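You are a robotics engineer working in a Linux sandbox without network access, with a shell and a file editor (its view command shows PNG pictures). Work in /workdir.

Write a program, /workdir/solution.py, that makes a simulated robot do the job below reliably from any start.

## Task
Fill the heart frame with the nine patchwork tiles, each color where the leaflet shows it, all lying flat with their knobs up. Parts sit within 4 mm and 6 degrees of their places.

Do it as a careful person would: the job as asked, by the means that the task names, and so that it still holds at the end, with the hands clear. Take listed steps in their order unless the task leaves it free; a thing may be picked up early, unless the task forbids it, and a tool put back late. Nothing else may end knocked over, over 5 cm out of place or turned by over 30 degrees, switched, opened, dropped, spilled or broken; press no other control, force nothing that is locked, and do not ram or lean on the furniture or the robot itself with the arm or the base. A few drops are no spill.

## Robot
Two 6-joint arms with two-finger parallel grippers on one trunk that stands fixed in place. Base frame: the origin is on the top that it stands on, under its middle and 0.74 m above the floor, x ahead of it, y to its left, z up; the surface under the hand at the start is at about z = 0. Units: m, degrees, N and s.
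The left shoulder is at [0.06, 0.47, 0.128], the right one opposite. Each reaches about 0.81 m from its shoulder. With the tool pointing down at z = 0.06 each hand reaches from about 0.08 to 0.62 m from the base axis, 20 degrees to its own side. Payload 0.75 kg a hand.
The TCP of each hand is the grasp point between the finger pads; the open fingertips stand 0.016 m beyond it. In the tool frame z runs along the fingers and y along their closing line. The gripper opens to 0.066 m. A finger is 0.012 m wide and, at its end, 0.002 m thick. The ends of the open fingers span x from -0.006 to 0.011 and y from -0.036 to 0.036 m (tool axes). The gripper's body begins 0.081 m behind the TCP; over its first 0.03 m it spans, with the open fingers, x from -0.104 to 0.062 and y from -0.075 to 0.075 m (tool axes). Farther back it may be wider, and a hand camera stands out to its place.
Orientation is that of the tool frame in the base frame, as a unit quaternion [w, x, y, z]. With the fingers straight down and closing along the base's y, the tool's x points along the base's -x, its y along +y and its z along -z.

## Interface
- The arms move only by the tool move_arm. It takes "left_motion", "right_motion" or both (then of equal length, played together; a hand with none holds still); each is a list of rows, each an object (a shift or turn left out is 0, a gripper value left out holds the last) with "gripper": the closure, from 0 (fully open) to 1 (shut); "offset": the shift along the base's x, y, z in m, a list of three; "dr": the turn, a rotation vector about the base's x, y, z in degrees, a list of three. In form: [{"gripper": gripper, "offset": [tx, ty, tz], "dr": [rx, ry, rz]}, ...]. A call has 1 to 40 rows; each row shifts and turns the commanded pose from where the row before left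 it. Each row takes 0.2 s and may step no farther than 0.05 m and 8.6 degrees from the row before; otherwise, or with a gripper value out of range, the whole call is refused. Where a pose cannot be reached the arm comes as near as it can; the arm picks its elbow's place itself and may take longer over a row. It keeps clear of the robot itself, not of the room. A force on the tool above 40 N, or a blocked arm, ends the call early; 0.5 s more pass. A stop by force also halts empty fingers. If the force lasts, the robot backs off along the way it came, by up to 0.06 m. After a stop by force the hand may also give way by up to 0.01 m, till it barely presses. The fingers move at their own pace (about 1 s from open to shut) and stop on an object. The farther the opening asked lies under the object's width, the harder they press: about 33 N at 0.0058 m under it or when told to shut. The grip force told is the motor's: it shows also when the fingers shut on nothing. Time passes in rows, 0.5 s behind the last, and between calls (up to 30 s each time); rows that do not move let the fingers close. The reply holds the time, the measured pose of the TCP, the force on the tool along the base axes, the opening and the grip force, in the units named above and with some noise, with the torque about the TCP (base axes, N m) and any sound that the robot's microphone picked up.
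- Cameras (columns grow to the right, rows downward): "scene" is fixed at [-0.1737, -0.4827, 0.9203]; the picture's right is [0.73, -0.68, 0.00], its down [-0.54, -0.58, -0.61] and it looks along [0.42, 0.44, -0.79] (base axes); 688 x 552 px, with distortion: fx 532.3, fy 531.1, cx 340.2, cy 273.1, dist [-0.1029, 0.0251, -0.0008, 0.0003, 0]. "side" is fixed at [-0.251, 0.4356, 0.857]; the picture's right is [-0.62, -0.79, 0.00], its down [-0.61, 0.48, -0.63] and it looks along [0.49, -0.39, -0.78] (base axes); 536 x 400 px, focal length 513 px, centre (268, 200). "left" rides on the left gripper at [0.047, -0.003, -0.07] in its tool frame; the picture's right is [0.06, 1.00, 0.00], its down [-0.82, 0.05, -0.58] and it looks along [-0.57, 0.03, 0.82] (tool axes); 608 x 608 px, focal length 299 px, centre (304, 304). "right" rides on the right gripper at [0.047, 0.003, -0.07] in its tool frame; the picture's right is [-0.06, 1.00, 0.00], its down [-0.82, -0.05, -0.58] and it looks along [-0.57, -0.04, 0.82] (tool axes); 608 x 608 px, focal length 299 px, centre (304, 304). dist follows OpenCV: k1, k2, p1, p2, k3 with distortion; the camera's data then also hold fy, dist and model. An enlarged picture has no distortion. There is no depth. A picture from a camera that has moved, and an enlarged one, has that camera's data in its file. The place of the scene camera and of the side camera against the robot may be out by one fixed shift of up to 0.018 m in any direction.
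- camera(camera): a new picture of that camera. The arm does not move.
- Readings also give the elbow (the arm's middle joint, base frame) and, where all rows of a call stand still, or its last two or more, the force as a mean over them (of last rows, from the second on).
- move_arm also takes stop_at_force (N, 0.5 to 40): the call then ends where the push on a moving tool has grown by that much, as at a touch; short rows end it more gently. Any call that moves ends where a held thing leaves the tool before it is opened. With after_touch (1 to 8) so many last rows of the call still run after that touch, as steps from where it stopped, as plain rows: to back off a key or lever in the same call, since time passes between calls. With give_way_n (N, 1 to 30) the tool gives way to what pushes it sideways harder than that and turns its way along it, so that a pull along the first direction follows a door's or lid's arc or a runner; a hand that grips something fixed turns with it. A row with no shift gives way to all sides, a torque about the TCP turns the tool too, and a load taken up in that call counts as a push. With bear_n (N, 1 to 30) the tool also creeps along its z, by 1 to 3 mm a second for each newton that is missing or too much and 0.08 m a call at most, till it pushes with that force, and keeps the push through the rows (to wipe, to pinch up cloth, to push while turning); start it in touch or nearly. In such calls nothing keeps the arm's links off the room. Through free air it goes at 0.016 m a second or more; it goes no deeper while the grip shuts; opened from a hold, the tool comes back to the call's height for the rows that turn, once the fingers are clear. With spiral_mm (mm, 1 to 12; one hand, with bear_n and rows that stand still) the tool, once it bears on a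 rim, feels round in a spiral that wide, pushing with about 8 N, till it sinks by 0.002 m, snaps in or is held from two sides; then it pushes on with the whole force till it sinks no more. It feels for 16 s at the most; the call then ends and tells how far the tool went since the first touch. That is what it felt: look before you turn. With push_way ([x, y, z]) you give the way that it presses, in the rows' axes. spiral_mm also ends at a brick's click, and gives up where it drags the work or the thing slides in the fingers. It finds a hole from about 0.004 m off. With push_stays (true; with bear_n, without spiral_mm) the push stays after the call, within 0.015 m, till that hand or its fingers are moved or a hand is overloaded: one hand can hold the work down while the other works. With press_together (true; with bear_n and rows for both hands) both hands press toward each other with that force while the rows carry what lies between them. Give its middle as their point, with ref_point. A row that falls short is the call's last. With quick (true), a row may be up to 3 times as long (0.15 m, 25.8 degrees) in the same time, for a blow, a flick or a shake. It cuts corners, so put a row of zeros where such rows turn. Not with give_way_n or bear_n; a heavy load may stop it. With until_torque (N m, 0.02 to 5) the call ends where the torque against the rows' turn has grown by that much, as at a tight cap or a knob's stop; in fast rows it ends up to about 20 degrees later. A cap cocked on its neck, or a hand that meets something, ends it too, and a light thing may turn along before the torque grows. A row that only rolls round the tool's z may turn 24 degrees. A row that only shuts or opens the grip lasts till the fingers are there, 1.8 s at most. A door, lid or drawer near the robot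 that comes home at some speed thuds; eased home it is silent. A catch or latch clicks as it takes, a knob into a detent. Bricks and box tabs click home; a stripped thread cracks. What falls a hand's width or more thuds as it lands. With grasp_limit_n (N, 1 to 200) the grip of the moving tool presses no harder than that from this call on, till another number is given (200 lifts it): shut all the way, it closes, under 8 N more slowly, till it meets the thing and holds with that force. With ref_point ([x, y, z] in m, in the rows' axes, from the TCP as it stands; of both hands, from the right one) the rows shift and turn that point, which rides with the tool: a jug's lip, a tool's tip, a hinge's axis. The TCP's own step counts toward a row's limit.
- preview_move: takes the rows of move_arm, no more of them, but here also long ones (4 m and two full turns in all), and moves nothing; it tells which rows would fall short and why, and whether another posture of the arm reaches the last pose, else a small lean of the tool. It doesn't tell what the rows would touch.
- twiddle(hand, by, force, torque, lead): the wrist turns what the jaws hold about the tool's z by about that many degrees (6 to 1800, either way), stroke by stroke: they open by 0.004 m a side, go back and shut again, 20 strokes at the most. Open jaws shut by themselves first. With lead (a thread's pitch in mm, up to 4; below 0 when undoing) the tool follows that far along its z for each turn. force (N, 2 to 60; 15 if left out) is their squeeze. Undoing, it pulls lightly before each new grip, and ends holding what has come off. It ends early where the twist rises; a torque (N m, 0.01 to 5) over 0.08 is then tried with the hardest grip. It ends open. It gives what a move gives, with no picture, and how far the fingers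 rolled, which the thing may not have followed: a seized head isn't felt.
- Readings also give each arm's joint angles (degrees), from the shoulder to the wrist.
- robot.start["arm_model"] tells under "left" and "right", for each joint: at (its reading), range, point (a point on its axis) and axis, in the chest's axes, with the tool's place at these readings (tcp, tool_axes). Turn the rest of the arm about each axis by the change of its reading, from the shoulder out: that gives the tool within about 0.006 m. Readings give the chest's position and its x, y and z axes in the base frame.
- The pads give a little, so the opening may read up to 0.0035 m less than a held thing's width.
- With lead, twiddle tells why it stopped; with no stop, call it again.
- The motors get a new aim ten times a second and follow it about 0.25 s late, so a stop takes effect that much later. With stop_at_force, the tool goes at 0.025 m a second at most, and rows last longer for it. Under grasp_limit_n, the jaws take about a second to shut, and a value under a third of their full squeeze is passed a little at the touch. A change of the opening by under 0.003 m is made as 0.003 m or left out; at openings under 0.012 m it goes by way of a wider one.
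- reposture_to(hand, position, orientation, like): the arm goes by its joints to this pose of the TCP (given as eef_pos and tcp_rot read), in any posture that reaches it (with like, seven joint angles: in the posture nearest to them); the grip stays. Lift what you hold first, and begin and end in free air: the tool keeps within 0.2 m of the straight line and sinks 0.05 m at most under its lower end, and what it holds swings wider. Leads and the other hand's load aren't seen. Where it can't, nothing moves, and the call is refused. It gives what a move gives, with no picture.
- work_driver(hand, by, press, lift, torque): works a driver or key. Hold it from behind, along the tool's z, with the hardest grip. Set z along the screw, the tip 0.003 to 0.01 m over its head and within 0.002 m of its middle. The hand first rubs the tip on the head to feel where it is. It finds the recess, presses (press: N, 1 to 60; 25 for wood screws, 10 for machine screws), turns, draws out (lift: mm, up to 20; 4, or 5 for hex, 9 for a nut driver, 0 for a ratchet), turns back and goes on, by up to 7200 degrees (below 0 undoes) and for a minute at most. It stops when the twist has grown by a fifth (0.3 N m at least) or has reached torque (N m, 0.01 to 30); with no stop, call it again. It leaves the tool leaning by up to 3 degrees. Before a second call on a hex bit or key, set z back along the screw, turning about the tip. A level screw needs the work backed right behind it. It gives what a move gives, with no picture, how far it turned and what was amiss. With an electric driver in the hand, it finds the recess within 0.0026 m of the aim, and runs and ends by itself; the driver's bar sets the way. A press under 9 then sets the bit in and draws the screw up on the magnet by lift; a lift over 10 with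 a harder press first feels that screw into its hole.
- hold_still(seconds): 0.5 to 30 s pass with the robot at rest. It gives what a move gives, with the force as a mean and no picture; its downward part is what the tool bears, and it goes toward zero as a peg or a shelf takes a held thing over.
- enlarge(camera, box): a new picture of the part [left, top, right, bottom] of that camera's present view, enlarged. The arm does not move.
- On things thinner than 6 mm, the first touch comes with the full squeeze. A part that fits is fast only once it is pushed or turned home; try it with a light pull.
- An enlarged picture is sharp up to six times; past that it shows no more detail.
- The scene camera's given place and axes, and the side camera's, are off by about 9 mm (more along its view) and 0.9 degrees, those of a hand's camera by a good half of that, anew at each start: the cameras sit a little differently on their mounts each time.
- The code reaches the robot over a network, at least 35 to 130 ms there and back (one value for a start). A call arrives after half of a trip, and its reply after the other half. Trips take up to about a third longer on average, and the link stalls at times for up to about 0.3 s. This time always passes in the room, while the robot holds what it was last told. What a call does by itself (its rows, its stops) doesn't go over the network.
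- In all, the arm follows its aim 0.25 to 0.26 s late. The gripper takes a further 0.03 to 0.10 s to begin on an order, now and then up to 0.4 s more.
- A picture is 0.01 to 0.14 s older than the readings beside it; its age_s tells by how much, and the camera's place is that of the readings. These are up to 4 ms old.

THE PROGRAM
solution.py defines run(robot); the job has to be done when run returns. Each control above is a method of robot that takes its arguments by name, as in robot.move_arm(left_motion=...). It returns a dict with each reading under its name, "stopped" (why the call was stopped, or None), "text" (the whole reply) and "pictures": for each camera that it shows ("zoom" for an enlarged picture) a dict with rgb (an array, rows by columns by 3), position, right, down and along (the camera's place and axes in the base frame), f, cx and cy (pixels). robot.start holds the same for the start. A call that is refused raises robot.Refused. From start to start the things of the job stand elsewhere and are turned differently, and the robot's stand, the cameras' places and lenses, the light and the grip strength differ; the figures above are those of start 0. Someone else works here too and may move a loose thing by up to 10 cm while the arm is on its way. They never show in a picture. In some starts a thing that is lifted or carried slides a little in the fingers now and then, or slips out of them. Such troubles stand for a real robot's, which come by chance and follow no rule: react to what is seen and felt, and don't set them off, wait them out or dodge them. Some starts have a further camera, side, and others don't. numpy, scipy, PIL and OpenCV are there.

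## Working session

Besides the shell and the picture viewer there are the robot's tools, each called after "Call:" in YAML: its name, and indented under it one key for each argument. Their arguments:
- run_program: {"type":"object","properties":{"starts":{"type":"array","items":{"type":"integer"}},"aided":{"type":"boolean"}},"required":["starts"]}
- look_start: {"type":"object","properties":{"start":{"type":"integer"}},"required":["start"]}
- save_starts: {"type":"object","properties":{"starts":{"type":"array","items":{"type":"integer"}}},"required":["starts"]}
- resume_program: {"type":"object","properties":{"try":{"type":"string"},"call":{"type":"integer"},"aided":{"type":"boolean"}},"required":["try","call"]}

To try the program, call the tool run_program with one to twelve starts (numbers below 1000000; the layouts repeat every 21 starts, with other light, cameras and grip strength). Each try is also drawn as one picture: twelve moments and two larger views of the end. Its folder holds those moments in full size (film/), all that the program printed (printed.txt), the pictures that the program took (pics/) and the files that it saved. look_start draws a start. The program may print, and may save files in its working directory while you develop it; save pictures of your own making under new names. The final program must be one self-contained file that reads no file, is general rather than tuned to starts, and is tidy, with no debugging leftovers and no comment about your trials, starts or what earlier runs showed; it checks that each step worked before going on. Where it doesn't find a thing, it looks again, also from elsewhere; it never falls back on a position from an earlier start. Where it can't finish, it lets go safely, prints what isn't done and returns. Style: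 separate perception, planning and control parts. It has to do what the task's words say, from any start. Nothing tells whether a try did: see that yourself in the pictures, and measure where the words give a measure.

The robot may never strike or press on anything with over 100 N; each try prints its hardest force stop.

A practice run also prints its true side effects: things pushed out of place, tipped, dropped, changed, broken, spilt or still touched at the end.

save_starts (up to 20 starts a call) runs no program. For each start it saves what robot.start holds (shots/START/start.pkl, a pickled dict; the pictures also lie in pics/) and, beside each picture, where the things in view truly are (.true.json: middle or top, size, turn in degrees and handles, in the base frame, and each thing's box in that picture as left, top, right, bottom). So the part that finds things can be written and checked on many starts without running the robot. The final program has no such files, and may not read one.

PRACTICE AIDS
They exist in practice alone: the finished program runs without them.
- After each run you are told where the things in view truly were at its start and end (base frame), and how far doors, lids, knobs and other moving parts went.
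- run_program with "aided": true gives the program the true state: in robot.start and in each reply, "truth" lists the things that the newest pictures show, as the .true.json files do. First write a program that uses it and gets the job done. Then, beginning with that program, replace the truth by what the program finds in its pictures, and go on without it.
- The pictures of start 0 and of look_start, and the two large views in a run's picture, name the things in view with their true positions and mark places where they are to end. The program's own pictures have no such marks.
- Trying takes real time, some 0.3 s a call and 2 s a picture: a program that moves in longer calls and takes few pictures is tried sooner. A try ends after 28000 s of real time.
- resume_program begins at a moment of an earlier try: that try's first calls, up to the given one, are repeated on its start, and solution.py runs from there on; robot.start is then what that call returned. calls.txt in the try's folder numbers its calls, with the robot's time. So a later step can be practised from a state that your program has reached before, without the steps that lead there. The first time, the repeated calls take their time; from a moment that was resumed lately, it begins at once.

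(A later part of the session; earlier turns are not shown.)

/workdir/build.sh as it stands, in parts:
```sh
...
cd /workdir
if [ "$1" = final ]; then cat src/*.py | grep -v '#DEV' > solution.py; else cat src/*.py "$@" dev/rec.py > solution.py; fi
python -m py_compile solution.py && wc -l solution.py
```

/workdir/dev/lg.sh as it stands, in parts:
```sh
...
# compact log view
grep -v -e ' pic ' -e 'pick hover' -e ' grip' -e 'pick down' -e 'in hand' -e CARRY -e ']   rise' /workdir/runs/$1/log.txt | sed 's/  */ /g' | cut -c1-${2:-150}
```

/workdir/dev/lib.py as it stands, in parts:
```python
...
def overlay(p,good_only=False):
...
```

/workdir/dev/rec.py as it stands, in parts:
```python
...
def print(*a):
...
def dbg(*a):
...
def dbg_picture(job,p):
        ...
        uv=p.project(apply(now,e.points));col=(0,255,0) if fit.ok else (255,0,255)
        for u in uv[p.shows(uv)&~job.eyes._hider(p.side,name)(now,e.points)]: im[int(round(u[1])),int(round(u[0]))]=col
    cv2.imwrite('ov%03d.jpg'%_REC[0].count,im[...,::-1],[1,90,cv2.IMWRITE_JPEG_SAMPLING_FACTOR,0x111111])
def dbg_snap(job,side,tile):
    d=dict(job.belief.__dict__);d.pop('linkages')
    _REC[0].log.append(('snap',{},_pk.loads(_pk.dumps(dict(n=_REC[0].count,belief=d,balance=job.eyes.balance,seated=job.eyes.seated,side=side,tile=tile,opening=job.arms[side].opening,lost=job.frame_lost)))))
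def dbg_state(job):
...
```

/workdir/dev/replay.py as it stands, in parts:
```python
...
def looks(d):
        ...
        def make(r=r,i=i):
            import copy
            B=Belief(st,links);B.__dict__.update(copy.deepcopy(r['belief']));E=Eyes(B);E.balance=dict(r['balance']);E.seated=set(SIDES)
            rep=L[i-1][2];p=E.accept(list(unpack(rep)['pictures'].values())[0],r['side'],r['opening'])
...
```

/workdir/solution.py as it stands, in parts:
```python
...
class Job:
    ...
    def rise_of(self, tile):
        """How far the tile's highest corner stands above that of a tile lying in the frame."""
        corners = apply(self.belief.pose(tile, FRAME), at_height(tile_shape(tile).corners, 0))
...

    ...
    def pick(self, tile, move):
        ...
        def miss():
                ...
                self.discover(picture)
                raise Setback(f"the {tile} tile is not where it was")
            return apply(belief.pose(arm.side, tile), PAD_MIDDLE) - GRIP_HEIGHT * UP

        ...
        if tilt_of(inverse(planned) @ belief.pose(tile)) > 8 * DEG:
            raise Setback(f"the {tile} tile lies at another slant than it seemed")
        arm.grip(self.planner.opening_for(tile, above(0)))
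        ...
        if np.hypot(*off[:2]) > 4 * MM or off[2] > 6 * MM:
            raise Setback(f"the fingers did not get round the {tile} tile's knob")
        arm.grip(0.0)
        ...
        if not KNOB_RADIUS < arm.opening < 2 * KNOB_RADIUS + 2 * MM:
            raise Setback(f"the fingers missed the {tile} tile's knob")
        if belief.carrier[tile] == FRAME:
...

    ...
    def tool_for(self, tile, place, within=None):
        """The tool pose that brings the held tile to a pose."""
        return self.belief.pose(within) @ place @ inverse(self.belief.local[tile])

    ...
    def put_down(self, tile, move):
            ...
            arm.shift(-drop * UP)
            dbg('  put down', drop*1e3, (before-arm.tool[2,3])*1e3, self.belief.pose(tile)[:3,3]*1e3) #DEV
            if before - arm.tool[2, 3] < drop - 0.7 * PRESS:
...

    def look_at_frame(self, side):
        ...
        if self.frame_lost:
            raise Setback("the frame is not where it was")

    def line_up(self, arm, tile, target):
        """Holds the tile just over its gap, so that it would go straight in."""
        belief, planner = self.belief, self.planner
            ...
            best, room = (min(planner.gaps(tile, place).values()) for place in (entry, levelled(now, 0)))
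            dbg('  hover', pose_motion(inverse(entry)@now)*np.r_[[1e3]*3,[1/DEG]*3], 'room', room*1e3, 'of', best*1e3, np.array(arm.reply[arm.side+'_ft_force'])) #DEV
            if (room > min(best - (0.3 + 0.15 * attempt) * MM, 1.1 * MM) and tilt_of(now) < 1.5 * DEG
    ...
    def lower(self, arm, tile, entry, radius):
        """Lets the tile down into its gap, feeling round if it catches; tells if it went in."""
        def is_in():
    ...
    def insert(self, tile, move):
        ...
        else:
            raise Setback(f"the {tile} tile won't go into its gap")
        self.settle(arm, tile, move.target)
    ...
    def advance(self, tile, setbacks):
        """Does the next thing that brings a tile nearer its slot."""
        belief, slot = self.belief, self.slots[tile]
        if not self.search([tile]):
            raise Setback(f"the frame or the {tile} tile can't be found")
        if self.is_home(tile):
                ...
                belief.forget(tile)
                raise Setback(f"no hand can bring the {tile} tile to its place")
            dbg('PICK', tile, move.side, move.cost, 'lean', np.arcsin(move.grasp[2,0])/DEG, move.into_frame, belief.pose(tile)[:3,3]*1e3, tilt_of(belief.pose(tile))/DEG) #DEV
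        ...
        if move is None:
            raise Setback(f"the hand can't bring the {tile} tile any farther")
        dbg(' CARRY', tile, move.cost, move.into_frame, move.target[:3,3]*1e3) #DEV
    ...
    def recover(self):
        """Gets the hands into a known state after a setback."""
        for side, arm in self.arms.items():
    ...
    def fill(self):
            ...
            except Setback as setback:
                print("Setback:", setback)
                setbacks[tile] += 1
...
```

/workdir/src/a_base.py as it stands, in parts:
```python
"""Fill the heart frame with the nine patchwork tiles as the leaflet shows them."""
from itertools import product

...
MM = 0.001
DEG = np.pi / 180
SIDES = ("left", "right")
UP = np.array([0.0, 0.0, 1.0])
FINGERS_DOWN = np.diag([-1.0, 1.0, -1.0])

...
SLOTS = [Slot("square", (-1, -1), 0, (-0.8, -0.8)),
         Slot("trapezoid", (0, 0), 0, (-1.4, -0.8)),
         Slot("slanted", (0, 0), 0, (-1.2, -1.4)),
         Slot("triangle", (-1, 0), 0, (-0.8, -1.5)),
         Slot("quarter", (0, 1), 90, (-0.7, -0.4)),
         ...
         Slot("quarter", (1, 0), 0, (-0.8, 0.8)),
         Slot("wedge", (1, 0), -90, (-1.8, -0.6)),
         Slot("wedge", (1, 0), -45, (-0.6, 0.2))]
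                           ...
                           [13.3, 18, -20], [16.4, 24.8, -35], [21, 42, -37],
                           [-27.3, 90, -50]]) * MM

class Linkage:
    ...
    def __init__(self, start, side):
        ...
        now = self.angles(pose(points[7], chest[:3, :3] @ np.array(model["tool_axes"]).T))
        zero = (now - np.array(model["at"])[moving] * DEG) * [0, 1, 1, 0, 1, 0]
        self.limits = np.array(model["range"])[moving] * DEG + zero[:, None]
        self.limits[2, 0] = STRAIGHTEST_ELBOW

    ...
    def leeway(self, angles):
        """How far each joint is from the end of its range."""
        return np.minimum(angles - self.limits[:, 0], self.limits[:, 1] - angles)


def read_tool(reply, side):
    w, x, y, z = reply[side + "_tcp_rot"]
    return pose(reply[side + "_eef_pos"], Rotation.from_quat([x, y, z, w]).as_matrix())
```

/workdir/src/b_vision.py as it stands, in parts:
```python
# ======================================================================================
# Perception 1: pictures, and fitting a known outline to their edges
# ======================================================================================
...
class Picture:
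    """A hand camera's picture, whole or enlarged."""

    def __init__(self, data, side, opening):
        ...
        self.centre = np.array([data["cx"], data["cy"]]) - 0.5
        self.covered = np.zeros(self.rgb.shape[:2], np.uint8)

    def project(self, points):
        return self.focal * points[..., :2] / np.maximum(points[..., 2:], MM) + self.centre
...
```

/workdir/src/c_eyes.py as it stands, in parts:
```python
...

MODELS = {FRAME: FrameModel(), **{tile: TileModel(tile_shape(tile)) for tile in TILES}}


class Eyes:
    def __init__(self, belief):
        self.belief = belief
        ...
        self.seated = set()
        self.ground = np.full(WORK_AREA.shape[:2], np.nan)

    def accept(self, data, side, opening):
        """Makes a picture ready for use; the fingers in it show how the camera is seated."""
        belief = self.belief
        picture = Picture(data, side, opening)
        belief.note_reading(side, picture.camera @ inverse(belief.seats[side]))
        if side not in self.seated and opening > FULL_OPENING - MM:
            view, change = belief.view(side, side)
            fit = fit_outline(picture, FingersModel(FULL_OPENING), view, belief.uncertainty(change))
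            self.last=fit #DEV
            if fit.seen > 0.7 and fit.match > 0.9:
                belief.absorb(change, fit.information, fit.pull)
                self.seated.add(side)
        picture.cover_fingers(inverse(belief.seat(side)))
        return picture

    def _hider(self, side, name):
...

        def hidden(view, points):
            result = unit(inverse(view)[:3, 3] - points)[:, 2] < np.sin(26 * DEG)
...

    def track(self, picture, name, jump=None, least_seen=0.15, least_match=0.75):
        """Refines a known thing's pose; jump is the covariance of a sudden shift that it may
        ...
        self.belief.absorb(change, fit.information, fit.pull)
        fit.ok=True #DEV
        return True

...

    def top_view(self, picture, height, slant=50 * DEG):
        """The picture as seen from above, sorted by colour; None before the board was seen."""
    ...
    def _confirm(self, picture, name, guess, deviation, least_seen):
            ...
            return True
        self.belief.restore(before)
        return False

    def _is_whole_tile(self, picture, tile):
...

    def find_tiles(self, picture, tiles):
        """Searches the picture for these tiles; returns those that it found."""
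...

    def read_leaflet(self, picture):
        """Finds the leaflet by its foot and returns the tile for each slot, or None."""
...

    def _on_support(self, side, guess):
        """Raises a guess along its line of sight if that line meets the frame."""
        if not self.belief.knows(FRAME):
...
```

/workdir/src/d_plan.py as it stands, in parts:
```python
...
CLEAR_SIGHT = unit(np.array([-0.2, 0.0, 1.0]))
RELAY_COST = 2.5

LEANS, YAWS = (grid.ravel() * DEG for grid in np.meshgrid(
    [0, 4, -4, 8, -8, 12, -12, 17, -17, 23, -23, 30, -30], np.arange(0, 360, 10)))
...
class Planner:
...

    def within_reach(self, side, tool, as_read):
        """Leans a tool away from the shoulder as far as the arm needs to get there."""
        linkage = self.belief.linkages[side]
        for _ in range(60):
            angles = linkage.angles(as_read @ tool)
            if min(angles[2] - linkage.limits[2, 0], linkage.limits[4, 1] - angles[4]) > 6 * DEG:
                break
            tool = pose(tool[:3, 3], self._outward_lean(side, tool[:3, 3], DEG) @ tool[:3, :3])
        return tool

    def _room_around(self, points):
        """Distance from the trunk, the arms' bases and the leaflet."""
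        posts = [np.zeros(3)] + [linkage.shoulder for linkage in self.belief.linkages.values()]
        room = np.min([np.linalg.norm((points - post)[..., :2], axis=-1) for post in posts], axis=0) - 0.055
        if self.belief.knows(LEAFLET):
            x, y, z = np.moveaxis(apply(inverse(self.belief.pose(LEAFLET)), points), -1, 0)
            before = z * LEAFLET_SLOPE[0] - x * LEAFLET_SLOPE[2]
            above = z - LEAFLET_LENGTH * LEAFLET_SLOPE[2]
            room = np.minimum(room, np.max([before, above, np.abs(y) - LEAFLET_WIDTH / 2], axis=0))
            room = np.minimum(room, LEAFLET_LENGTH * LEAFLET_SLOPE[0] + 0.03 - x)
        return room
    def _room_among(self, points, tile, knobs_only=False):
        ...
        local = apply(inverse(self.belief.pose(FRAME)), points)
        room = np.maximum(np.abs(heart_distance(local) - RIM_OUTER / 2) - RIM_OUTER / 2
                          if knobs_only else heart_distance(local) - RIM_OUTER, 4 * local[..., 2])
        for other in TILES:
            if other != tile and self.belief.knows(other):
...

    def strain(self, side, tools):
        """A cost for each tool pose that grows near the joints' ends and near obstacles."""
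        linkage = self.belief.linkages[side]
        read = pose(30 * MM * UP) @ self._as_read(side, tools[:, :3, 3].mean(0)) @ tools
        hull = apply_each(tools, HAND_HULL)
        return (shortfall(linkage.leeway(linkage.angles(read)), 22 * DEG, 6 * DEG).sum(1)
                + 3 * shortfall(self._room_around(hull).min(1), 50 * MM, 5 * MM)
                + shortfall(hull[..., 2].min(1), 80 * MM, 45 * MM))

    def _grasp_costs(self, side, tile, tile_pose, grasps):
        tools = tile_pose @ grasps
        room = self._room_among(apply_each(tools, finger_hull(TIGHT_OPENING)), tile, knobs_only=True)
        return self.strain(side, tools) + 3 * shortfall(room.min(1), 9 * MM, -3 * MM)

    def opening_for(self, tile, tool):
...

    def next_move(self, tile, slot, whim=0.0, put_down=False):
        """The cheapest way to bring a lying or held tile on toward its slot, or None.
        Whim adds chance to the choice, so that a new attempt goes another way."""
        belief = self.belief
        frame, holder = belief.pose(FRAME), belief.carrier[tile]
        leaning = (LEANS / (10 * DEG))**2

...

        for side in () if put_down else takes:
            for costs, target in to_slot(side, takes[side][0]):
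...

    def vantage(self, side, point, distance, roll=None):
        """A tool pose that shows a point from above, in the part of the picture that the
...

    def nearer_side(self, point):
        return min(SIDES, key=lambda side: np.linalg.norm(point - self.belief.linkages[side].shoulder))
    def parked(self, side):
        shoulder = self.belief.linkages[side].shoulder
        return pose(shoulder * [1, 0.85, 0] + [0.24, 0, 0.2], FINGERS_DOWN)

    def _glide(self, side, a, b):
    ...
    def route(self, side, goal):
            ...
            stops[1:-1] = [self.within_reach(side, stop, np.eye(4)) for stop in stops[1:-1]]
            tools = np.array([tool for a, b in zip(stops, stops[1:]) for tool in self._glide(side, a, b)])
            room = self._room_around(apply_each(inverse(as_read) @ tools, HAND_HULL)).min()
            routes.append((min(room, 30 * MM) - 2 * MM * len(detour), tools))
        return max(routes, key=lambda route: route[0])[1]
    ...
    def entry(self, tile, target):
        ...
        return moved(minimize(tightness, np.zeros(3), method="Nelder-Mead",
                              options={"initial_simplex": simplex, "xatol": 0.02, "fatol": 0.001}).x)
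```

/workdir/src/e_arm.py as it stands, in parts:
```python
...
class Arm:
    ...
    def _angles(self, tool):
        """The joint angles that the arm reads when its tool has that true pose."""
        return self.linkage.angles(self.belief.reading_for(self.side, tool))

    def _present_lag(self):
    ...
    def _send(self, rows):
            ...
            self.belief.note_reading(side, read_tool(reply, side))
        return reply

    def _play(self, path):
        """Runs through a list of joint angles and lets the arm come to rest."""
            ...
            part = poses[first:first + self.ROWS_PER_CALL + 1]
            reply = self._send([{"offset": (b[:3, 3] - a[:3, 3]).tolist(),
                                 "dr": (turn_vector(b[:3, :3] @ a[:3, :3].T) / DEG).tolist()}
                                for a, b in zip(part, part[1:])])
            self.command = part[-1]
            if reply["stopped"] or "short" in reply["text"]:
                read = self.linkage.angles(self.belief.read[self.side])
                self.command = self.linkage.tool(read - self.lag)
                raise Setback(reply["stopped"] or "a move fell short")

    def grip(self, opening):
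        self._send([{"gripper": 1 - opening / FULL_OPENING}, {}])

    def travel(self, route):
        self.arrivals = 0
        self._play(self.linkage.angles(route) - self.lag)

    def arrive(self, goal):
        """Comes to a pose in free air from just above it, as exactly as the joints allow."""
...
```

```bash
cd /workdir && mkdir -p bak/v2 && cp src/*.py bak/v2/ && cat > dev/ed.py <<'E'
def edit(path,*pairs):
    path='/workdir/'+path;s=open(path).read()
    for a,b in zip(pairs[::2],pairs[1::2]):
        if isinstance(a,tuple):
            assert s.count(a[0])==1,(path,a[0],s.count(a[0]))
            i=s.index(a[0]);j=s.index(a[1],i+1) if a[1] else len(s);s=s[:i]+b+s[j:]
        else:
            assert s.count(a)==1,(path,a,s.count(a));s=s.replace(a,b)
    open(path,'w').write(s)
E
cd dev && cat > q.py <<'E'
from ed import edit
edit('src/a_base.py',
'''                           [-27.3, 90, -50]]) * MM''','''                           [-27.3, 90, -50], [-120, 150, -50], [-120, -33, -50]]) * MM''',
'(-1.4, -0.8)),','(-1.2, -0.8)),','(-1.2, -1.4)),','(-1.0, -1.2)),','(-0.8, -1.5)),','(-0.8, -1.3)),','(-1.8, -0.6)),','(-1.4, -0.6)),',
'''        zero = (now - np.array(model["at"])[moving] * DEG) * [0, 1, 1, 0, 1, 0]
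        self.limits = np.array(model["range"])[moving] * DEG + zero[:, None]
''','''        self.zeros = (now - np.array(model["at"])[moving] * DEG) * [0, 1, 1, 0, 1, 0]
        self.limits = np.array(model["range"])[moving] * DEG + self.zeros[:, None]
''',
'''self.limits[:, 1] - angles)
''','''self.limits[:, 1] - angles)

    def overhang(self, angles):
        """How far the upper arm stands out sideways beyond its shoulder."""
        forward = self.lengths[0] * np.sin(angles[..., 1] - self.zeros[1])
        return forward * np.sin(angles[..., 0]) * np.sign(self.shoulder[1])
''',
'''SIDES = ("left", "right")
''','''SIDES = ("left", "right")
OTHER_SIDE = {"left": "right", "right": "left"}
''')
edit('src/b_vision.py',
'''"""A hand camera's picture, whole or enlarged."""''','''"""A hand camera's picture, and the things whose poses it has confirmed."""''',
'''        self.covered = np.zeros(self.rgb.shape[:2], np.uint8)
''','''        self.covered = np.zeros(self.rgb.shape[:2], np.uint8)
        self.confirmed = set()
''')
edit('src/c_eyes.py',
'''for tile in TILES}}
''','''for tile in TILES}}
PUSHED = np.diag(spread(6, 1.5, 4, 6)**2)
FRAME_PUSHED = np.diag(spread(5, 0.1, 0.1, 2)**2)
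SLID = np.diag(np.r_[np.array([2, 0.3, 2.5]) * MM, np.array([0.7, 6, 7]) * DEG]**2)
''',
'''        self.ground = np.full(WORK_AREA.shape[:2], np.nan)
''','''        self.ground = np.full(WORK_AREA.shape[:2], np.nan)
        self.frame_lost = True
        self.last_places = {}

    def misses(self, name):
        return self.frame_lost if name == FRAME else not self.belief.knows(name)

    def lose(self, name):
        """Gives a thing up as lost. The frame stays in the belief, for the tiles in it."""
        self.last_places[name] = self.belief.pose(name)[:2, 3]
        if name == FRAME:
            self.frame_lost = True
        else:
            self.belief.forget(name)

    # ---- following known things ----
''',
('        def hidden(view, points):','    def track('),'''        leeway = 6 * MM if belief.carrier[name] in SIDES else MM

        def hidden(view, points):
            result = unit(inverse(view)[:3, 3] - points)[:, 2] < np.sin(26 * DEG)
            if name in TILES:
                beside = np.linalg.norm(points[:, :2], axis=1) > KNOB_RADIUS + MM
                result |= beside & pierces(KNOB, 0, KNOB_HEIGHT, points, inverse(view)[:3, 3])
            raised = points + leeway * UP * (points[:, 2:] >= 0)
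            for other, into in others.items():
                local, eye = apply(into @ view, raised), into[:3, 3]
                if other == FRAME:
                    result |= behind_rim(local, eye)
                elif np.linalg.norm(local, axis=1).min() < 0.2 or belief.carrier[other] == side:
                    result |= pierces(tile_shape(other), -TILE_THICKNESS, 0, local, eye)
                    result |= pierces(KNOB, 0, KNOB_HEIGHT, local, eye)
            return result

        return hidden

''',
'''        fit.ok=True #DEV
''','''        picture.confirmed.add(name)
        fit.ok=True #DEV
''',
'''    def top_view(self''','''    def check(self, picture, focus):
        """Checks on the held tile, the frame and the lying tiles. The frame and the tiles in
        focus may have been pushed a little; if they are not there, they are lost."""
        belief = self.belief
        for tile in belief.riders(picture.side):
            about_pads = adjoint(inverse(belief.local[tile]) @ pose(PAD_MIDDLE))
            for scale in (1, 6):
                if self.track(picture, tile, scale * about_pads @ SLID @ about_pads.T, least_match=0.78):
                    break
        if (not self.frame_lost and self.track(picture, FRAME, least_seen=0.06) is False
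                and self.track(picture, FRAME, FRAME_PUSHED, 0.25, 0.85) is False):
            self.lose(FRAME)
        for tile in belief.riders(None) + ([] if self.frame_lost else belief.riders(FRAME)):
            if tile not in focus:
                self.track(picture, tile, None, 0.3 if belief.carrier[tile] else 0.6, 0.85)
            elif self.track(picture, tile, PUSHED, 0.45, 0.8) is False:
                self.lose(tile)

    # ---- finding missing things ----

    def top_view(self''',
('    def find_tiles(','    def read_leaflet('),'''    def find_tiles(self, picture, height):
        """Searches the picture for the missing tiles, with their faces at about that height."""
        missing = [tile for tile in TILES if self.misses(tile)]
        top = self.top_view(picture, height) if missing else None
        for tile in missing if top else []:
            shape = tile_shape(tile)
            angles = np.arange(0, 360 / SYMMETRY.get(TILES[tile], 1), 7.5) * DEG
            guesses = filter(self._has_support, top.candidates(tile, shape.distance, shape.radius, angles, 0.5))
            found = any(self._confirm(picture, tile, guess, spread(40, 5, tilt, 16), 0.8)
                        for guess in guesses for tilt in (7, 22))
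            if found: dbg('found', tile, self.belief.pose(tile)[:3,3]*1e3, tilt_of(self.belief.pose(tile))/DEG) #DEV
            if found and self._beyond_frame(self.belief.pose(tile)) < 0:
                self.belief.hand_over(tile, FRAME)

    def _beyond_frame(self, place):
        if self.frame_lost:
            return np.inf
        return heart_distance(apply(inverse(self.belief.pose(FRAME)), place[:3, 3])) - RIM_OUTER

    def _has_support(self, guess):
        """A tile lies low outside the frame, and high only on it or against it."""
        beyond = self._beyond_frame(guess)
        return beyond < 15 * MM if guess[2, 3] > FRAME_HEIGHT else beyond > 0

    def discover(self, picture):
        """Searches the picture for all that is missing."""
        if self.frame_lost and self.find_frame(picture):
            dbg('found frame', self.belief.pose(FRAME)[:3,3]*1e3) #DEV
            self.frame_lost = False
            self.check(picture, self.belief.riders(FRAME))
        self.find_tiles(picture, BOARD_THICKNESS + TILE_THICKNESS)
        if FRAME in picture.confirmed:
            self.find_tiles(picture, BOARD_THICKNESS + FRAME_HEIGHT + 4 * MM)
            self.find_tiles(picture, BOARD_THICKNESS + FRAME_HEIGHT + KNOB_HEIGHT)

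''',
('\n    def _on_support(',None),'')
edit('src/d_plan.py',
'''RELAY_COST = 2.5
''','''RELAY_COST = 2.5
OVERHANG = 60 * MM
''',
('    def within_reach(','    def _room_around('),'''    def within_reach(self, side, tool, as_read):
        """Leans a tool as far as the arm needs to get there and keep its upper arm over its base."""
        linkage = self.belief.linkages[side]
        for _ in range(60):
            angles = linkage.angles(as_read @ tool)
            if min(angles[2] - linkage.limits[2, 0], linkage.limits[4, 1] - angles[4]) < 6 * DEG:
                lean = DEG
            elif linkage.overhang(angles) > OVERHANG:
                lean = -DEG
            else:
                break
            tool = pose(tool[:3, 3], self._outward_lean(side, tool[:3, 3], lean) @ tool[:3, :3])
        return tool

    def _room_beside(self, points):
        """How far points lie within the width of the arms' bases, beyond which a wall may stand."""
        edge = abs(self.belief.linkages["left"].shoulder[1]) + 0.11 - 0.08 * points[..., 0]
        return edge - np.abs(points[..., 1])

''',
'''        room = np.maximum(np.abs(heart_distance(local) - RIM_OUTER / 2) - RIM_OUTER / 2
                          if knobs_only else heart_distance(local) - RIM_OUTER, 4 * local[..., 2])
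''','''        room = np.maximum(rim_distance(local) if knobs_only else heart_distance(local) - RIM_OUTER,
                          4 * local[..., 2])
''',
('    def strain(','    def _grasp_costs('),'''    def strain(self, side, tools):
        """A cost for each tool pose. It grows near the joints' ends, near obstacles, and as the
        elbow straightens, which makes the arm less exact."""
        linkage = self.belief.linkages[side]
        angles = linkage.angles(pose(30 * MM * UP) @ self._as_read(side, tools[:, :3, 3].mean(0)) @ tools)
        hull = apply_each(tools, HAND_HULL)
        return (shortfall(linkage.leeway(angles), 22 * DEG, 6 * DEG).sum(1)
                + 3 * shortfall(angles[:, 2], 54 * DEG, STRAIGHTEST_ELBOW)
                + shortfall(-linkage.overhang(angles), 20 * MM - OVERHANG, -OVERHANG - 5 * MM)
                + 3 * shortfall(self._room_around(hull).min(1), 50 * MM, 5 * MM)
                + 12 * shortfall(self._room_beside(hull).min(1), 20 * MM, -70 * MM)
                + shortfall(hull[..., 2].min(1), 80 * MM, 45 * MM))

''',
'(LEANS / (10 * DEG))**2','(LEANS / (15 * DEG))**2',
('    def vantage(','    def nearer_side('),'''    def vantage(self, side, point, distance, roll, slant):
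        """A tool pose that shows a point at about that slant from above, in the part of the
        picture that the fingers leave free, if possible with the wrist rolled so; or None."""
        linkage = self.belief.linkages[side]
        if roll is None:
            roll = linkage.angles(self.belief.read[side])[5]
        back = pose(-self.belief.seat(side)[:3, 3] - distance * CLEAR_SIGHT)
        tools = np.array([pose(point, self._outward_lean(side, point, lean * DEG)
                               @ turn(UP * yaw * DEG) @ FINGERS_DOWN) @ back
                          for lean in range(-24, 42, 6) for yaw in range(0, 360, 15)])
        slants = np.arccos(-tools[:, 2, :3] @ CLEAR_SIGHT)
        costs = (self.strain(side, tools) + ((slants - slant) / (20 * DEG))**2
                 + np.abs(linkage.angles(tools)[:, 5] - roll) / (60 * DEG))
        return tools[costs.argmin()] if np.isfinite(costs.min()) else None

''',
'''        return pose(shoulder * [1, 0.85, 0] + [0.24, 0, 0.2], FINGERS_DOWN)
''','''        height = TRAVEL_HEIGHT if self.belief.riders(side) else 0.2
        return pose(shoulder * [1, 0.85, 0] + [0.25, 0, height], FINGERS_DOWN)
''',
'''            tools = np.array([tool for a, b in zip(stops, stops[1:]) for tool in self._glide(side, a, b)])
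            room = self._room_around(apply_each(inverse(as_read) @ tools, HAND_HULL)).min()
''','''            tools = np.array([self.within_reach(side, tool, np.eye(4))
                              for a, b in zip(stops, stops[1:]) for tool in self._glide(side, a, b)])
            hull = apply_each(inverse(as_read) @ tools, HAND_HULL)
            room = min(self._room_around(hull).min(), self._room_beside(hull).min() + 20 * MM)
''',
'''"fatol": 0.001}).x)
''','''"fatol": 0.001}).x)

    def in_the_way(self, tile, slot):
        """The tile in the frame that leaves this one too little room at its slot, or None."""
        entry = self.entry(tile, slot.pose)
        if (min(self.gaps(tile, entry).values()) > -0.3 * MM
                and np.linalg.norm((entry - slot.pose)[:2, 3]) < 6 * MM):
            return None
        gaps = self.gaps(tile, slot.pose)
        return min(gaps.keys() - {FRAME}, key=gaps.get, default=None)
''')
edit('src/e_arm.py',
'''        return self.linkage.angles(self.belief.reading_for(self.side, tool))
''','''        angles = self.linkage.angles(self.belief.reading_for(self.side, tool))
        if self.linkage.leeway(angles).min() < 0:
            raise Setback(f"a pose is beyond the {self.side} arm's reach")
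        return angles
''',
'''        return reply

    def _play''','''        if reply["stopped"] or "short by" in reply["text"]:
            self.command = self.belief.read[self.side]
            raise Setback(reply["stopped"] or "a move fell short")

    def _play''',
('            reply = self._send([{"offset"','    def arrive('),'''            self._send([{"offset": (b[:3, 3] - a[:3, 3]).tolist(),
                         "dr": (turn_vector(b[:3, :3] @ a[:3, :3].T) / DEG).tolist()}
                        for a, b in zip(part, part[1:])])
            self.command = part[-1]

    def grip(self, opening):
        """Sets the fingers; a stop halts them, so the order is then given again."""
        for _ in range(3):
            with suppress(Setback):
                self._send([{"gripper": 1 - opening / FULL_OPENING}, {}])
                return

    def travel(self, route):
        self.arrivals = 0
        path = self.linkage.angles(route) - self.lag
        path[:, 5] = path[:, 5].clip(*0.97 * self.linkage.limits[5])
        self._play(path)

''')
edit('src/a_base.py','from itertools import product','from collections import Counter\nfrom contextlib import suppress\nfrom itertools import product')
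E
python q.py
cat > ../src/f_job.py <<'E'


# ======================================================================================
# Control 2: the job, step by step
# ======================================================================================

LOOKOUTS = [(0.33, -0.29), (0.31, -0.01), (0.33, 0.29), (0.17, 0.24), (0.17, -0.24),
            (0.24, 0.01), (0.48, 0.33), (0.48, -0.33), (0.13, -0.1), (0.13, 0.1),
            (0.42, -0.12), (0.42, 0.12), (0.36, -0.46), (0.36, 0.46), (0.56, -0.4), (0.56, 0.4)]
LEAFLET_VIEWS = [(0.30, -0.06, 0.24, 42), (0.30, 0.06, 0.24, 42), (0.26, -0.16, 0.28, 38),
                 (0.26, 0.16, 0.28, 38), (0.26, -0.08, 0.28, 30), (0.36, -0.12, 0.22, 50)]
NUDGED = np.diag(spread(1.0, 0.02, 0.02, 1.0)**2)
LIES_FLAT = spread(100, 0.05, 0.05, 100)
HOVER = TILE_THICKNESS + 6 * MM
MOST_TRIES = 8
MOST_STEPS = 80


class Job:
    def __init__(self, robot):
        self.robot = robot
        self.belief = Belief(robot.start, {side: Linkage(robot.start, side) for side in SIDES})
        self.eyes = Eyes(self.belief)
        self.planner = Planner(self.belief, self.eyes.ground)
        self.arms = {side: Arm(robot, side, self.belief) for side in SIDES}
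        self.parked = set()
        self.slots = {}
        self.tries = Counter()
        self.fumbles = 0
        self.taken_at = None

    # ---- moving and looking ----

    def park(self, side):
        if side not in self.parked:
            self.arms[side].travel(self.planner.route(side, self.planner.parked(side)))
            self.parked.add(side)

    def go(self, side, tool):
        self.park(OTHER_SIDE[side])
        self.parked.discard(side)
        self.arms[side].travel(self.planner.route(side, tool))

    def look(self, side, focus=()):
        data = self.robot.camera(camera=side)["pictures"][side]
        picture = self.eyes.accept(data, side, self.arms[side].opening)
        dbg_snap(self, side, focus) #DEV
        self.eyes.check(picture, focus)
        dbg_picture(self, picture) #DEV
        return picture

    def look_over(self, side, point, distance, roll=None, slant=0.0, focus=()):
        """Looks at a point from above, also for all that is missing; returns what it saw."""
        tool = self.planner.vantage(side, point, distance, roll, slant)
        if tool is None:
            return set()
        self.go(side, tool)
        if self.arms[side].opening < FULL_OPENING - MM:
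            self.arms[side].grip(FULL_OPENING)
        picture = self.look(side, focus)
        self.eyes.discover(picture)
        self.eyes.map_ground(picture)
        return picture.confirmed

    def search(self, names, variant=0):
        """Looks for missing things: where they were last, then from more and more places."""
        last = [self.eyes.last_places[name] for name in names
                if self.eyes.misses(name) and name in self.eyes.last_places]
        views = [*product(((0.33, 0), (0.26, 110), (0.2, -110)), last),
                 *product(((0.35, 0), (0.26, 80)), LOOKOUTS)]
        for (distance, roll), place in views:
            if not any(map(self.eyes.misses, names)):
                break
            point = np.r_[place, BOARD_THICKNESS]
            side = self.planner.nearer_side(point)
            if self.belief.riders(side):
                side = OTHER_SIDE[side]
            waist = self.belief.linkages[side].angles(pose(point, FINGERS_DOWN))[0]
            self.look_over(side, point, distance, 0.6 * waist + (roll - 50 * (variant % 4)) * DEG,
                           25 * DEG * (variant % 2))
        return not any(map(self.eyes.misses, names))

    def survey(self):
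        """Finds the frame, reads the leaflet and looks for the tiles."""
        if not self.search([FRAME], self.tries[None]):
            raise Setback("the frame can't be found")
        for x, y, z, lean in LEAFLET_VIEWS:
            side = self.planner.nearer_side(np.array([x, y, z]))
            self.go(side, pose((x, y, z), turn([0, -lean * DEG, 0]) @ FINGERS_DOWN))
            layout = self.eyes.read_leaflet(self.look(side))
            if layout:
                self.slots = dict(zip(layout, SLOTS))
                dbg('leaflet', layout, self.belief.pose(LEAFLET)[:3,3]*1e3) #DEV
                self.search([FRAME, *TILES])
                return
        raise Setback("the leaflet can't be read")

    def watch(self, arm, tile):
        """Looks at a tile that is held over the frame, and at what lies under it."""
        confirmed = self.look(arm.side).confirmed
        if tile not in confirmed:
            raise Setback(f"the {tile} tile doesn't sit right in the fingers")
        if confirmed.isdisjoint([FRAME, *self.belief.riders(FRAME)]):
            self.eyes.lose(FRAME)
            raise Setback("the frame is not where it was")

    def expect_nudges(self):
        for tile in self.belief.riders(FRAME):
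            self.belief.loosen(tile, NUDGED)
        self.belief.loosen(FRAME, NUDGED / 4)

    # ---- judging ----

    def rise_of(self, tile):
        """How far the tile's highest corner stands above that of a tile lying in the frame."""
        corners = apply(self.belief.pose(tile, FRAME), at_height(tile_shape(tile).corners, 0))
        return corners[:, 2].max() + POCKET_DEPTH - TILE_THICKNESS

    def is_seated(self, tile):
        return tile in self.belief.riders(FRAME) and self.rise_of(tile) < 4 * MM

    def is_home(self, tile):
        if not self.is_seated(tile):
            return False
        errors = [inverse(target) @ self.belief.local[tile] for target in self.slots[tile].poses()]
        return any(np.hypot(*error[:2, 3]) < 3.3 * MM and abs(yaw_of(error)) < 4 * DEG for error in errors)

    def inspect(self, side, tiles, slant=0.0):
        """Looks closely at these tiles in the frame; returns what it saw."""
        belief = self.belief
        middle = np.mean([HEART_MIDDLE, *(belief.local[tile][:3, 3] for tile in tiles)], axis=0)
        seen = self.look_over(side, apply(belief.pose(FRAME), middle), 0.23, slant=slant, focus=tiles)
        dbg('  rise', np.array([self.rise_of(tile)*1e3 for tile in tiles if belief.knows(tile)])) #DEV
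        for tile in filter(self.is_seated, tiles):
            belief.pin(tile, levelled(belief.local[tile], TILE_THICKNESS - POCKET_DEPTH), LIES_FLAT)
        dbg_state(self) #DEV
        return seen

    def inspect_all(self):
        """Looks at the heart aslant from both sides, which shows any edge that stands up."""
        seen = set()
        for side, slant in (("left", 32), ("right", 32), ("right", 0), ("left", 0)):
            if not self.search([FRAME]):
                raise Setback("the frame can't be found")
            if slant or not seen.issuperset(self.belief.riders(FRAME)):
                self.expect_nudges()
                seen |= self.inspect(side, self.belief.riders(FRAME), slant * DEG)
        for tile in set(self.belief.riders(FRAME)) - seen:
            self.eyes.lose(tile)

    # ---- handling a tile ----

    def pick(self, tile, move):
        belief, arm = self.belief, self.arms[move.side]
        planned = belief.pose(tile)

        def above(height):
            return belief.pose(tile) @ shifted(move.grasp, height * UP)

        def miss():
            """Where the pads are from their aim, in the tile's axes."""
            return apply(belief.pose(arm.side, tile), PAD_MIDDLE) - GRIP_HEIGHT * UP

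        def look_at_tile():
            picture = self.look(arm.side, [tile])
            if tile not in picture.confirmed:
                self.eyes.discover(picture)
                raise Setback(f"the {tile} tile is not where it was")

        self.go(arm.side, shifted(above(30 * MM), 50 * MM * UP))
        look_at_tile()
        if tilt_of(inverse(planned) @ belief.pose(tile)) > 8 * DEG:
            raise Setback(f"the {tile} tile lies at another slant than it seemed")
        arm.grip(self.planner.opening_for(tile, above(0)))
        for _ in range(4):
            arm.arrive(above(30 * MM))
            look_at_tile()
            dbg('  pick hover', miss()*1e3) #DEV
            if np.hypot(*miss()[:2]) < 1.8 * MM:
                break
        for _ in range(3):
            if miss()[2] > 2 * MM:
                arm.shift(-belief.pose(tile)[:3, :3] @ miss())
        look_at_tile()
        dbg('  pick down', miss()*1e3) #DEV
        if np.hypot(*miss()[:2]) > 4 * MM or miss()[2] > 6 * MM:
            raise Setback(f"the fingers did not get round the {tile} tile's knob")
        arm.grip(0.0)
        dbg('  grip', arm.opening*1e3) #DEV
        if not KNOB_RADIUS < arm.opening < 2 * KNOB_RADIUS + 2 * MM:
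            raise Setback(f"the fingers missed the {tile} tile's knob")
        if belief.carrier[tile] == FRAME:
            self.expect_nudges()
        belief.hand_over(tile, arm.side)
        belief.loosen(tile, np.diag(spread(1.5, 0.5, 2, 3)**2))
        self.fumbles, self.taken_at = 0, arm.tool
        arm.shift(30 * MM * UP)
        if tile not in self.look(arm.side).confirmed:
            raise Setback(f"the {tile} tile did not come up as it should")
        dbg('  in hand', pose_motion(move.grasp @ belief.local[tile])*np.r_[[1e3]*3,[1/DEG]*3]) #DEV

    def tool_for(self, tile, place, within=None):
        """The tool pose that brings the held tile to a pose."""
        return self.belief.pose(within) @ place @ inverse(self.belief.local[tile])

    def let_go(self, arm, tile, carrier):
        self.belief.hand_over(tile, carrier)
        self.belief.loosen(tile, np.diag(spread(1, 2, 2.5, 1.5)**2))
        arm.grip(TIGHT_OPENING)
        arm.shift(45 * MM * UP)

    def put_down(self, arm, tile, place):
        self.go(arm.side, self.tool_for(tile, shifted(place, 60 * MM * UP)))
        self.look(arm.side)
        arm.arrive(self.tool_for(tile, shifted(place, 20 * MM * UP)))
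        for _ in range(3):
            height = self.belief.pose(tile)[2, 3] - place[2, 3]
            if height > 2 * MM:
                arm.shift(-height * UP)
        dbg('  put down', self.belief.pose(tile)[:3,3]*1e3, np.array(arm.reply[arm.side+'_ft_force'])) #DEV
        self.let_go(arm, tile, None)

    def line_up(self, arm, tile, target):
        """Holds the tile just over its gap, so that it would go straight in."""
        belief, planner = self.belief, self.planner
        for attempt in range(7):
            entry = planner.entry(tile, target)
            height = HOVER if arm.arrivals else 2 * HOVER
            arm.arrive(self.tool_for(tile, shifted(entry, height * UP), FRAME))
            self.watch(arm, tile)
            now = belief.pose(tile, FRAME)
            best, room = (min(planner.gaps(tile, place).values()) for place in (entry, levelled(now, 0)))
            dbg('  hover', pose_motion(inverse(entry)@now)*np.r_[[1e3]*3,[1/DEG]*3], 'room', room*1e3, 'of', best*1e3, np.array(arm.reply[arm.side+'_ft_force'])) #DEV
            if (room > min(best - (0.3 + 0.15 * attempt) * MM, 1.1 * MM) and tilt_of(now) < 1.5 * DEG
                    and np.hypot(*(now - entry)[:2, 3]) < 2 * MM and now[2, 3] < 1.6 * HOVER):
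                break
        return entry

    def is_in(self, arm, tile):
        self.expect_nudges()
        self.watch(arm, tile)
        return self.rise_of(tile) < 5.5 * MM

    def lower(self, arm, tile, entry, radius):
        """Lets the tile down into its gap, feeling round if it catches; tells if it went in."""
        for _ in range(2):
            if self.rise_of(tile) > 3.5 * MM:
                arm.shift(-self.rise_of(tile) * UP)
        goal = self.tool_for(tile, shifted(entry, MM * UP), FRAME)
        if self.is_in(arm, tile):
            dbg('  in?', pose_motion(inverse(entry)@self.belief.pose(tile, FRAME))*np.r_[[1e3]*3,[1/DEG]*3], 'rise', self.rise_of(tile)*1e3, np.array(arm.reply[arm.side+'_ft_force'])) #DEV
            return True
        dbg('  in?', pose_motion(inverse(entry)@self.belief.pose(tile, FRAME))*np.r_[[1e3]*3,[1/DEG]*3], 'rise', self.rise_of(tile)*1e3, np.array(arm.reply[arm.side+'_ft_force'])) #DEV
        arm.rub(goal, radius, 2 * DEG)
        return self.is_in(arm, tile)

    def settle(self, arm, tile, target):
        """Slides the tile up to its neighbours, to leave room for those still to come;
        tells if it is still down in the frame."""
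        belief = self.belief
        snug = shifted(target, self.slots[tile].snug)
        goal = self.tool_for(tile, shifted(snug, 2 * MM * UP), FRAME)
        for _ in range(3):
            arm.rub(goal, 4.5 * MM, DEG)
            is_in = self.is_in(arm, tile)
            now = belief.pose(tile, FRAME)
            off, twist = (snug - now)[:3, 3], yaw_of(inverse(now) @ snug)
            dbg('  settle', -off*1e3, -twist/DEG, 'rise', self.rise_of(tile)*1e3, np.array(arm.reply[arm.side+'_ft_force'])) #DEV
            if is_in and np.hypot(*off[:2]) < 1.1 * MM and abs(twist) < DEG and off[2] > -2.5 * MM:
                break
            goal = pose(goal[:3, 3] + belief.pose(FRAME)[:3, :3] @ off.clip(-3 * MM, 3 * MM),
                        turn(UP * twist) @ goal[:3, :3])
        return is_in

    def insert(self, arm, tile, target):
        self.go(arm.side, self.tool_for(tile, shifted(target, 55 * MM * UP), FRAME))
        for radius in (6 * MM, 8 * MM, 10 * MM):
            self.watch(arm, tile)
            entry = self.line_up(arm, tile, target)
            if self.lower(arm, tile, entry, radius) and self.settle(arm, tile, target):
                break
            arm.shift(35 * MM * UP)
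        else:
            self.fumbles += 1
            raise Setback(f"the {tile} tile won't go into its gap")
        self.tries[tile] += 1
        self.let_go(arm, tile, FRAME)
        self.inspect(arm.side, [tile])

    # ---- choosing the next step ----

    def in_the_way(self, tile):
        other = self.planner.in_the_way(tile, self.slots[tile])
        return other if self.tries[other] < MOST_TRIES / 2 else None

    def next_tile(self):
        """A held tile first, then any that lies astray in the frame, then the leaflet's order."""
        belief = self.belief
        for tile in belief.riders("left") + belief.riders("right"):
            return tile
        waiting = [tile for tile in self.slots if not self.is_home(tile) and self.tries[tile] < MOST_TRIES]
        astray = [tile for tile in waiting if tile in belief.riders(FRAME)]
        if astray:
            return max(astray, key=self.rise_of)
        return (self.in_the_way(waiting[0]) or waiting[0]) if waiting else None

    def plan(self, tile):
        set_aside = self.fumbles >= 2 or self.tries[tile] >= MOST_TRIES or (
            self.belief.carrier[tile] is not None and self.in_the_way(tile) is not None)
        return self.planner.next_move(tile, self.slots[tile], min(self.tries[tile], 4) / 2, set_aside)

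    def advance(self, tile):
        """Does the next thing that brings a tile nearer its slot."""
        belief = self.belief
        arm = self.arms.get(belief.carrier.get(tile))
        if arm and self.fumbles >= 5:
            self.let_go(arm, tile, None)
        elif arm and self.fumbles >= 3:
            self.put_down(arm, tile, self.taken_at @ belief.local[tile])
        elif self.eyes.misses(FRAME) or self.eyes.misses(tile):
            if not self.search([FRAME, tile], self.tries[tile] // 2):
                raise Setback(f"the frame or the {tile} tile can't be found")
        elif not arm:
            self.fumbles = 0
            move = self.plan(tile)
            if move is None:
                self.eyes.lose(tile)
                raise Setback(f"no hand can bring the {tile} tile to its place")
            dbg('PICK', tile, move.side, move.cost, 'lean', np.arcsin(move.grasp[2,0])/DEG, move.into_frame, belief.pose(tile)[:3,3]*1e3, tilt_of(belief.pose(tile))/DEG) #DEV
            self.pick(tile, move)
        else:
            move = self.plan(tile)
            if move is None:
                raise Setback(f"the hand can't bring the {tile} tile any farther")
            dbg(' CARRY', tile, move.cost, move.into_frame, move.target[:3,3]*1e3) #DEV
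            (self.insert if move.into_frame else self.put_down)(arm, tile, move.target)

    def recover(self):
        """Gets the hands into a known state after a setback."""
        for side, arm in self.arms.items():
            for tile in self.belief.riders(side):
                self.fumbles += 1
                arm.grip(0.0)
                if arm.opening < KNOB_RADIUS / 2:
                    self.eyes.lose(tile)
                    self.expect_nudges()
            if not self.belief.riders(side) and arm.opening < TIGHT_OPENING - 3 * MM:
                arm.grip(TIGHT_OPENING)

    def work(self):
        for _ in range(MOST_STEPS):
            tile = self.next_tile()
            try:
                if tile:
                    self.advance(tile)
                elif self.tries[None] >= MOST_TRIES / 2:
                    return
                elif not self.slots:
                    self.survey()
                else:
                    self.inspect_all()
                    if not self.next_tile():
                        return
            except Setback as setback:
                print("Setback:", setback)
                self.tries[tile] += 1
                self.recover()

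    def finish(self):
        """Sets down what is still held, takes the hands away and tells what is not done."""
        for side, arm in self.arms.items():
            for tile in self.belief.riders(side):
                with suppress(Setback):
                    self.put_down(arm, tile, self.taken_at @ self.belief.local[tile])
                arm.grip(LOOSE_OPENING)
        for side in SIDES * 2:
            with suppress(Setback):
                self.park(side)
        undone = [tile for tile in TILES if tile not in self.slots or not self.is_home(tile)]
        print(f"Not in place: {', '.join(undone)}." if undone else "All nine tiles are in place.")


def run(robot):
    job = Job(robot)
    job.work()
    job.finish()
E
python - <<'E'
from ed import edit
edit('src/d_plan.py','whim=0.0, put_down=False):','whim, set_aside):','if put_down else','if set_aside else',
'''on toward its slot, or None.
        Whim adds chance to the choice, so that a new attempt goes another way."""''','''on toward its slot, or to set it
        aside; or None. Whim adds chance to the choice, so that a new try goes another way."""''')
edit('dev/rec.py','lost=job.frame_lost','lost=job.eyes.frame_lost',"~job.eyes._hider(p.side,name)(now,e.points)]","(~job.eyes._hider(p.side,name)(now,e.points) if job.belief.knows(name) else True)]")
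edit('dev/replay.py','E.seated=set(SIDES)',"E.seated=set(SIDES);E.frame_lost=r['lost']")
E
cd .. && ./build.sh
```

```text
1919 solution.py
```

```bash
cd /workdir/dev && python - <<'E'
from ed import edit
edit('src/c_eyes.py','''        self.belief.restore(before)
''','''        self.belief.restore(before)
        picture.confirmed.discard(name)
''')
E
cat > t_check.py <<'E'
from replay import *
for d in sys.argv[1:]:
  for r,make in looks(d):
    B,E,p,tr=make();f=r['tile'];f=[f] if isinstance(f,str) else f or []
    if r['opening']>0.06 and f and B.carrier.get(f[0])==FRAME: f=B.riders(FRAME)
    held=B.riders(p.side);lost=E.frame_lost
    E.check(p,f)
    bad=[t for t in held if t not in p.confirmed]+[t for t in f if E.misses(t)]+([FRAME] if E.frame_lost and not lost else [])
    if held and B.knows(FRAME) and heart_distance(B.pose(held[0],FRAME)[:3,3])<0 and len(p.confirmed)<2: bad.append('nothing')
    bad+=['rise %s %.1f'%(t,z) for t in f if B.carrier.get(t)==FRAME for z in [apply(B.local[t],at_height(tile_shape(t).corners,0))[:,2].max()*1e3+.5] if z>2.5]
    if bad or any(x.ok is False and n==FRAME for n,x,v in getattr(p,'fits',[])): print(d[-7:],r['n'],bad,' '.join('%s%s:%d/%d/%.0f'%('' if f.ok else '!',n[:3],f.seen*100,f.match*100,f.maha) for n,f,v in p.fits if f.ok is False))
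E
cat > t_refind.py <<'E'
from replay import *
import lib;lib.dbg=lambda *a:0
for d in sys.argv[1:]:
  for r,make in looks(d):
    f=r['tile'];f=[f] if isinstance(f,str) else f or []
    if r['opening']<0.06 or not f or r['belief']['carrier'].get(f[0])!=FRAME: continue
    B,E,p,tr=make();side=r['side'];E.check(p,f);msg=''
    seen={n:x.seen for n,x,v in p.fits if n in B.riders(FRAME)}
    T={t:B.pose(t) for t in seen}
    for t in seen:
        if seen[t]<0.85: continue
        s=B.snapshot();B.forget(t);E.wholes=[];p.fits=[];E.discover(p)
        if B.knows(t):
            e=np.linalg.norm((B.pose(t)-T[t])[:3,3])*1e3
            if e>4: msg+=' err %s %.0f'%(t,e)
            else: msg+='.'
        else: msg+=' miss %s %s %s'%(t,[np.round(w[1],2) for w in E.wholes if w[0]==t][:1],['%.2f/%.2f'%(f.seen,f.match) for k,f,v in p.fits if k==t][:2])
        B.restore(s)
    print(d[-7:],r['n'],msg) if msg.strip('.') else None
E
(python t_check.py 011_start11 011_start4 011_start19 011_start2 > ../tmp/o1 2>&1 &  python t_refind.py 011_start8 011_start4 011_start18 011_start10 010_start6 > ../tmp/o2 2>&1; wait); cat ../tmp/o1 ../tmp/o2
```

```text
start11 217 ['frame', 'nothing'] !fra:25/61/1 !fra:26/56/4
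_start4 223 ['nothing'] !fra:10/100/1 !whi:43/53/2
_start4 241 ['nothing'] !fra:10/100/1 !whi:43/32/0
_start4 262 ['nothing'] !fra:9/100/1
_start4 390 ['rise teal 4.0'] 
start19 18 ['scarlet'] !sca:86/35/33
start19 250 ['nothing'] !fra:16/41/2 !whi:50/31/0 !tea:33/77/3 !cre:40/42/0
start19 356 ['rise teal 4.7'] 
_start8 131 ... miss brown [array([0.92, 0.  , 0.25])] ['1.00/0.82', '1.00/0.84']
_start8 214 .. miss brown [array([0.93, 0.  , 0.3 ])] ['0.89/0.73', '0.89/0.78'].
_start8 244 ... err brown 24..
_start8 339 .. err teal 7...
_start8 370 .... err red 7..
_start4 76  miss white [array([1.  , 0.32, 0.  ])] ['0.71/0.60', '0.26/1.00']
_start4 109 . err teal 4
_start4 137 .. miss brown [] ['1.00/0.72', '1.00/0.68']
_start4 182 . err brown 39.
_start4 207 . miss brown [] ['1.00/0.68', '1.00/0.70']..
_start4 322 .. err red 6 err purple 6
_start4 351 .. miss brown [] ['0.92/0.78', '0.85/0.77']...
_start4 390 . miss brown [] ['0.91/0.76', '0.91/0.83']...
start18 130 ... miss brown [] ['1.00/0.80', '1.00/0.72']
start18 178 .. miss brown [] ['1.00/0.74', '1.00/0.76'].
start18 209 .. err brown 37..
start18 332 .. err brown 29....
start10 144 .. miss brown [] ['1.00/0.79', '1.00/0.74']
start10 194 . err brown 7.
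start10 280 . miss brown [array([0.92, 0.04, 0.05])] ['0.76/0.79', '0.77/0.90']..
start10 364 .. miss brown [] ['0.93/0.83', '0.92/0.80']....
_start6 136 .. miss brown [array([0.92, 0.  , 0.3 ])] ['1.00/0.87', '0.97/0.82']
_start6 166 . err brown 37.
_start6 199 .. miss brown [array([0.92, 0.12, 0.  ])] ['1.00/0.90', '1.00/0.88'].
_start6 227 ... err red 4
_start6 257 ... miss brown [] ['0.96/0.86', '0.96/0.86']..
```

```bash
cd /workdir/dev && rm -f ../tmp/a.png && cat > q.py <<'E'
from replay import *
import lib;lib.dbg=lambda *a:0
ims=[]
for d,ns in (('011_start4',{76:'white',137:'brown',182:'brown',223:None,390:'teal'}),('011_start8',{131:'brown'})):
  for r,make in looks(d):
    if r['n'] not in ns: continue
    B,E,p,tr=make();t=ns[r['n']];E.check(p,[] if t is None else B.riders(FRAME))
    if t is None:
        f=[x for n,x,v in p.fits if n==FRAME][0];c=f.colour*E.balance[p.side];print(c,chroma(c),colour_misfit(c,'brown'));ims.append(cv2.resize(overlay(p),(440,440)));continue
    c=p.project(B.view(p.side,t)[0][:3,3]).astype(int).clip(110,497)
    for u in B.riders(FRAME):
        k=p.colours(p.project(apply(B.view(p.side,u)[0],at_height(KNOB.corners/2,KNOB_HEIGHT))))*E.balance[p.side];k=np.median(k,0);print(u,np.round(chroma(k),3),round(np.log(k.mean()/96),2),end=';')
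    print()
    if t!='teal': B.forget(t);p.fits=[];E.discover(p)
    p.fits=[f for f in p.fits if f[0]==t];p.fits=p.fits[-1:] if B.knows(t) else p.fits[:1]
    ims.append(cv2.resize(overlay(p)[c[1]-110:c[1]+110,c[0]-110:c[0]+110],(440,440),interpolation=0))
sheet(ims,'../tmp/a.png',3)
E
python q.py
```

```text
scarlet [ 0.02 -0.06] 0.46;white [ 0.03 -0.06] 0.46;
scarlet [ 0.03 -0.06] 0.38;white [ 0.02 -0.05] 0.4;teal [ 0.03 -0.06] 0.29;brown [ 0.03 -0.06] 0.27;
scarlet [ 0.04 -0.06] 0.28;white [ 0.02 -0.06] 0.4;teal [ 0.03 -0.06] 0.38;brown [ 0.03 -0.06] 0.36;pink [ 0.04 -0.06] 0.23;
[91.47 44.71 41.24] [ 0.25 -0.02] 9.310557124444555
scarlet [ 0.03 -0.06] 0.23;white [ 0.04 -0.06] 0.2;teal [ 0.03 -0.06] 0.26;brown [ 0.03 -0.06] 0.27;pink [ 0.05 -0.04] 0.24;cream [ 0.03 -0.05] 0.26;red [ 0.04 -0.06] 0.19;purple [ 0.04 -0.06] 0.18;green [ 0.04 -0.06] 0.14;
scarlet [ 0.04 -0.06] 0.35;white [ 0.03 -0.05] 0.37;teal [ 0.04 -0.06] 0.31;brown [ 0.04 -0.07] 0.2;
```

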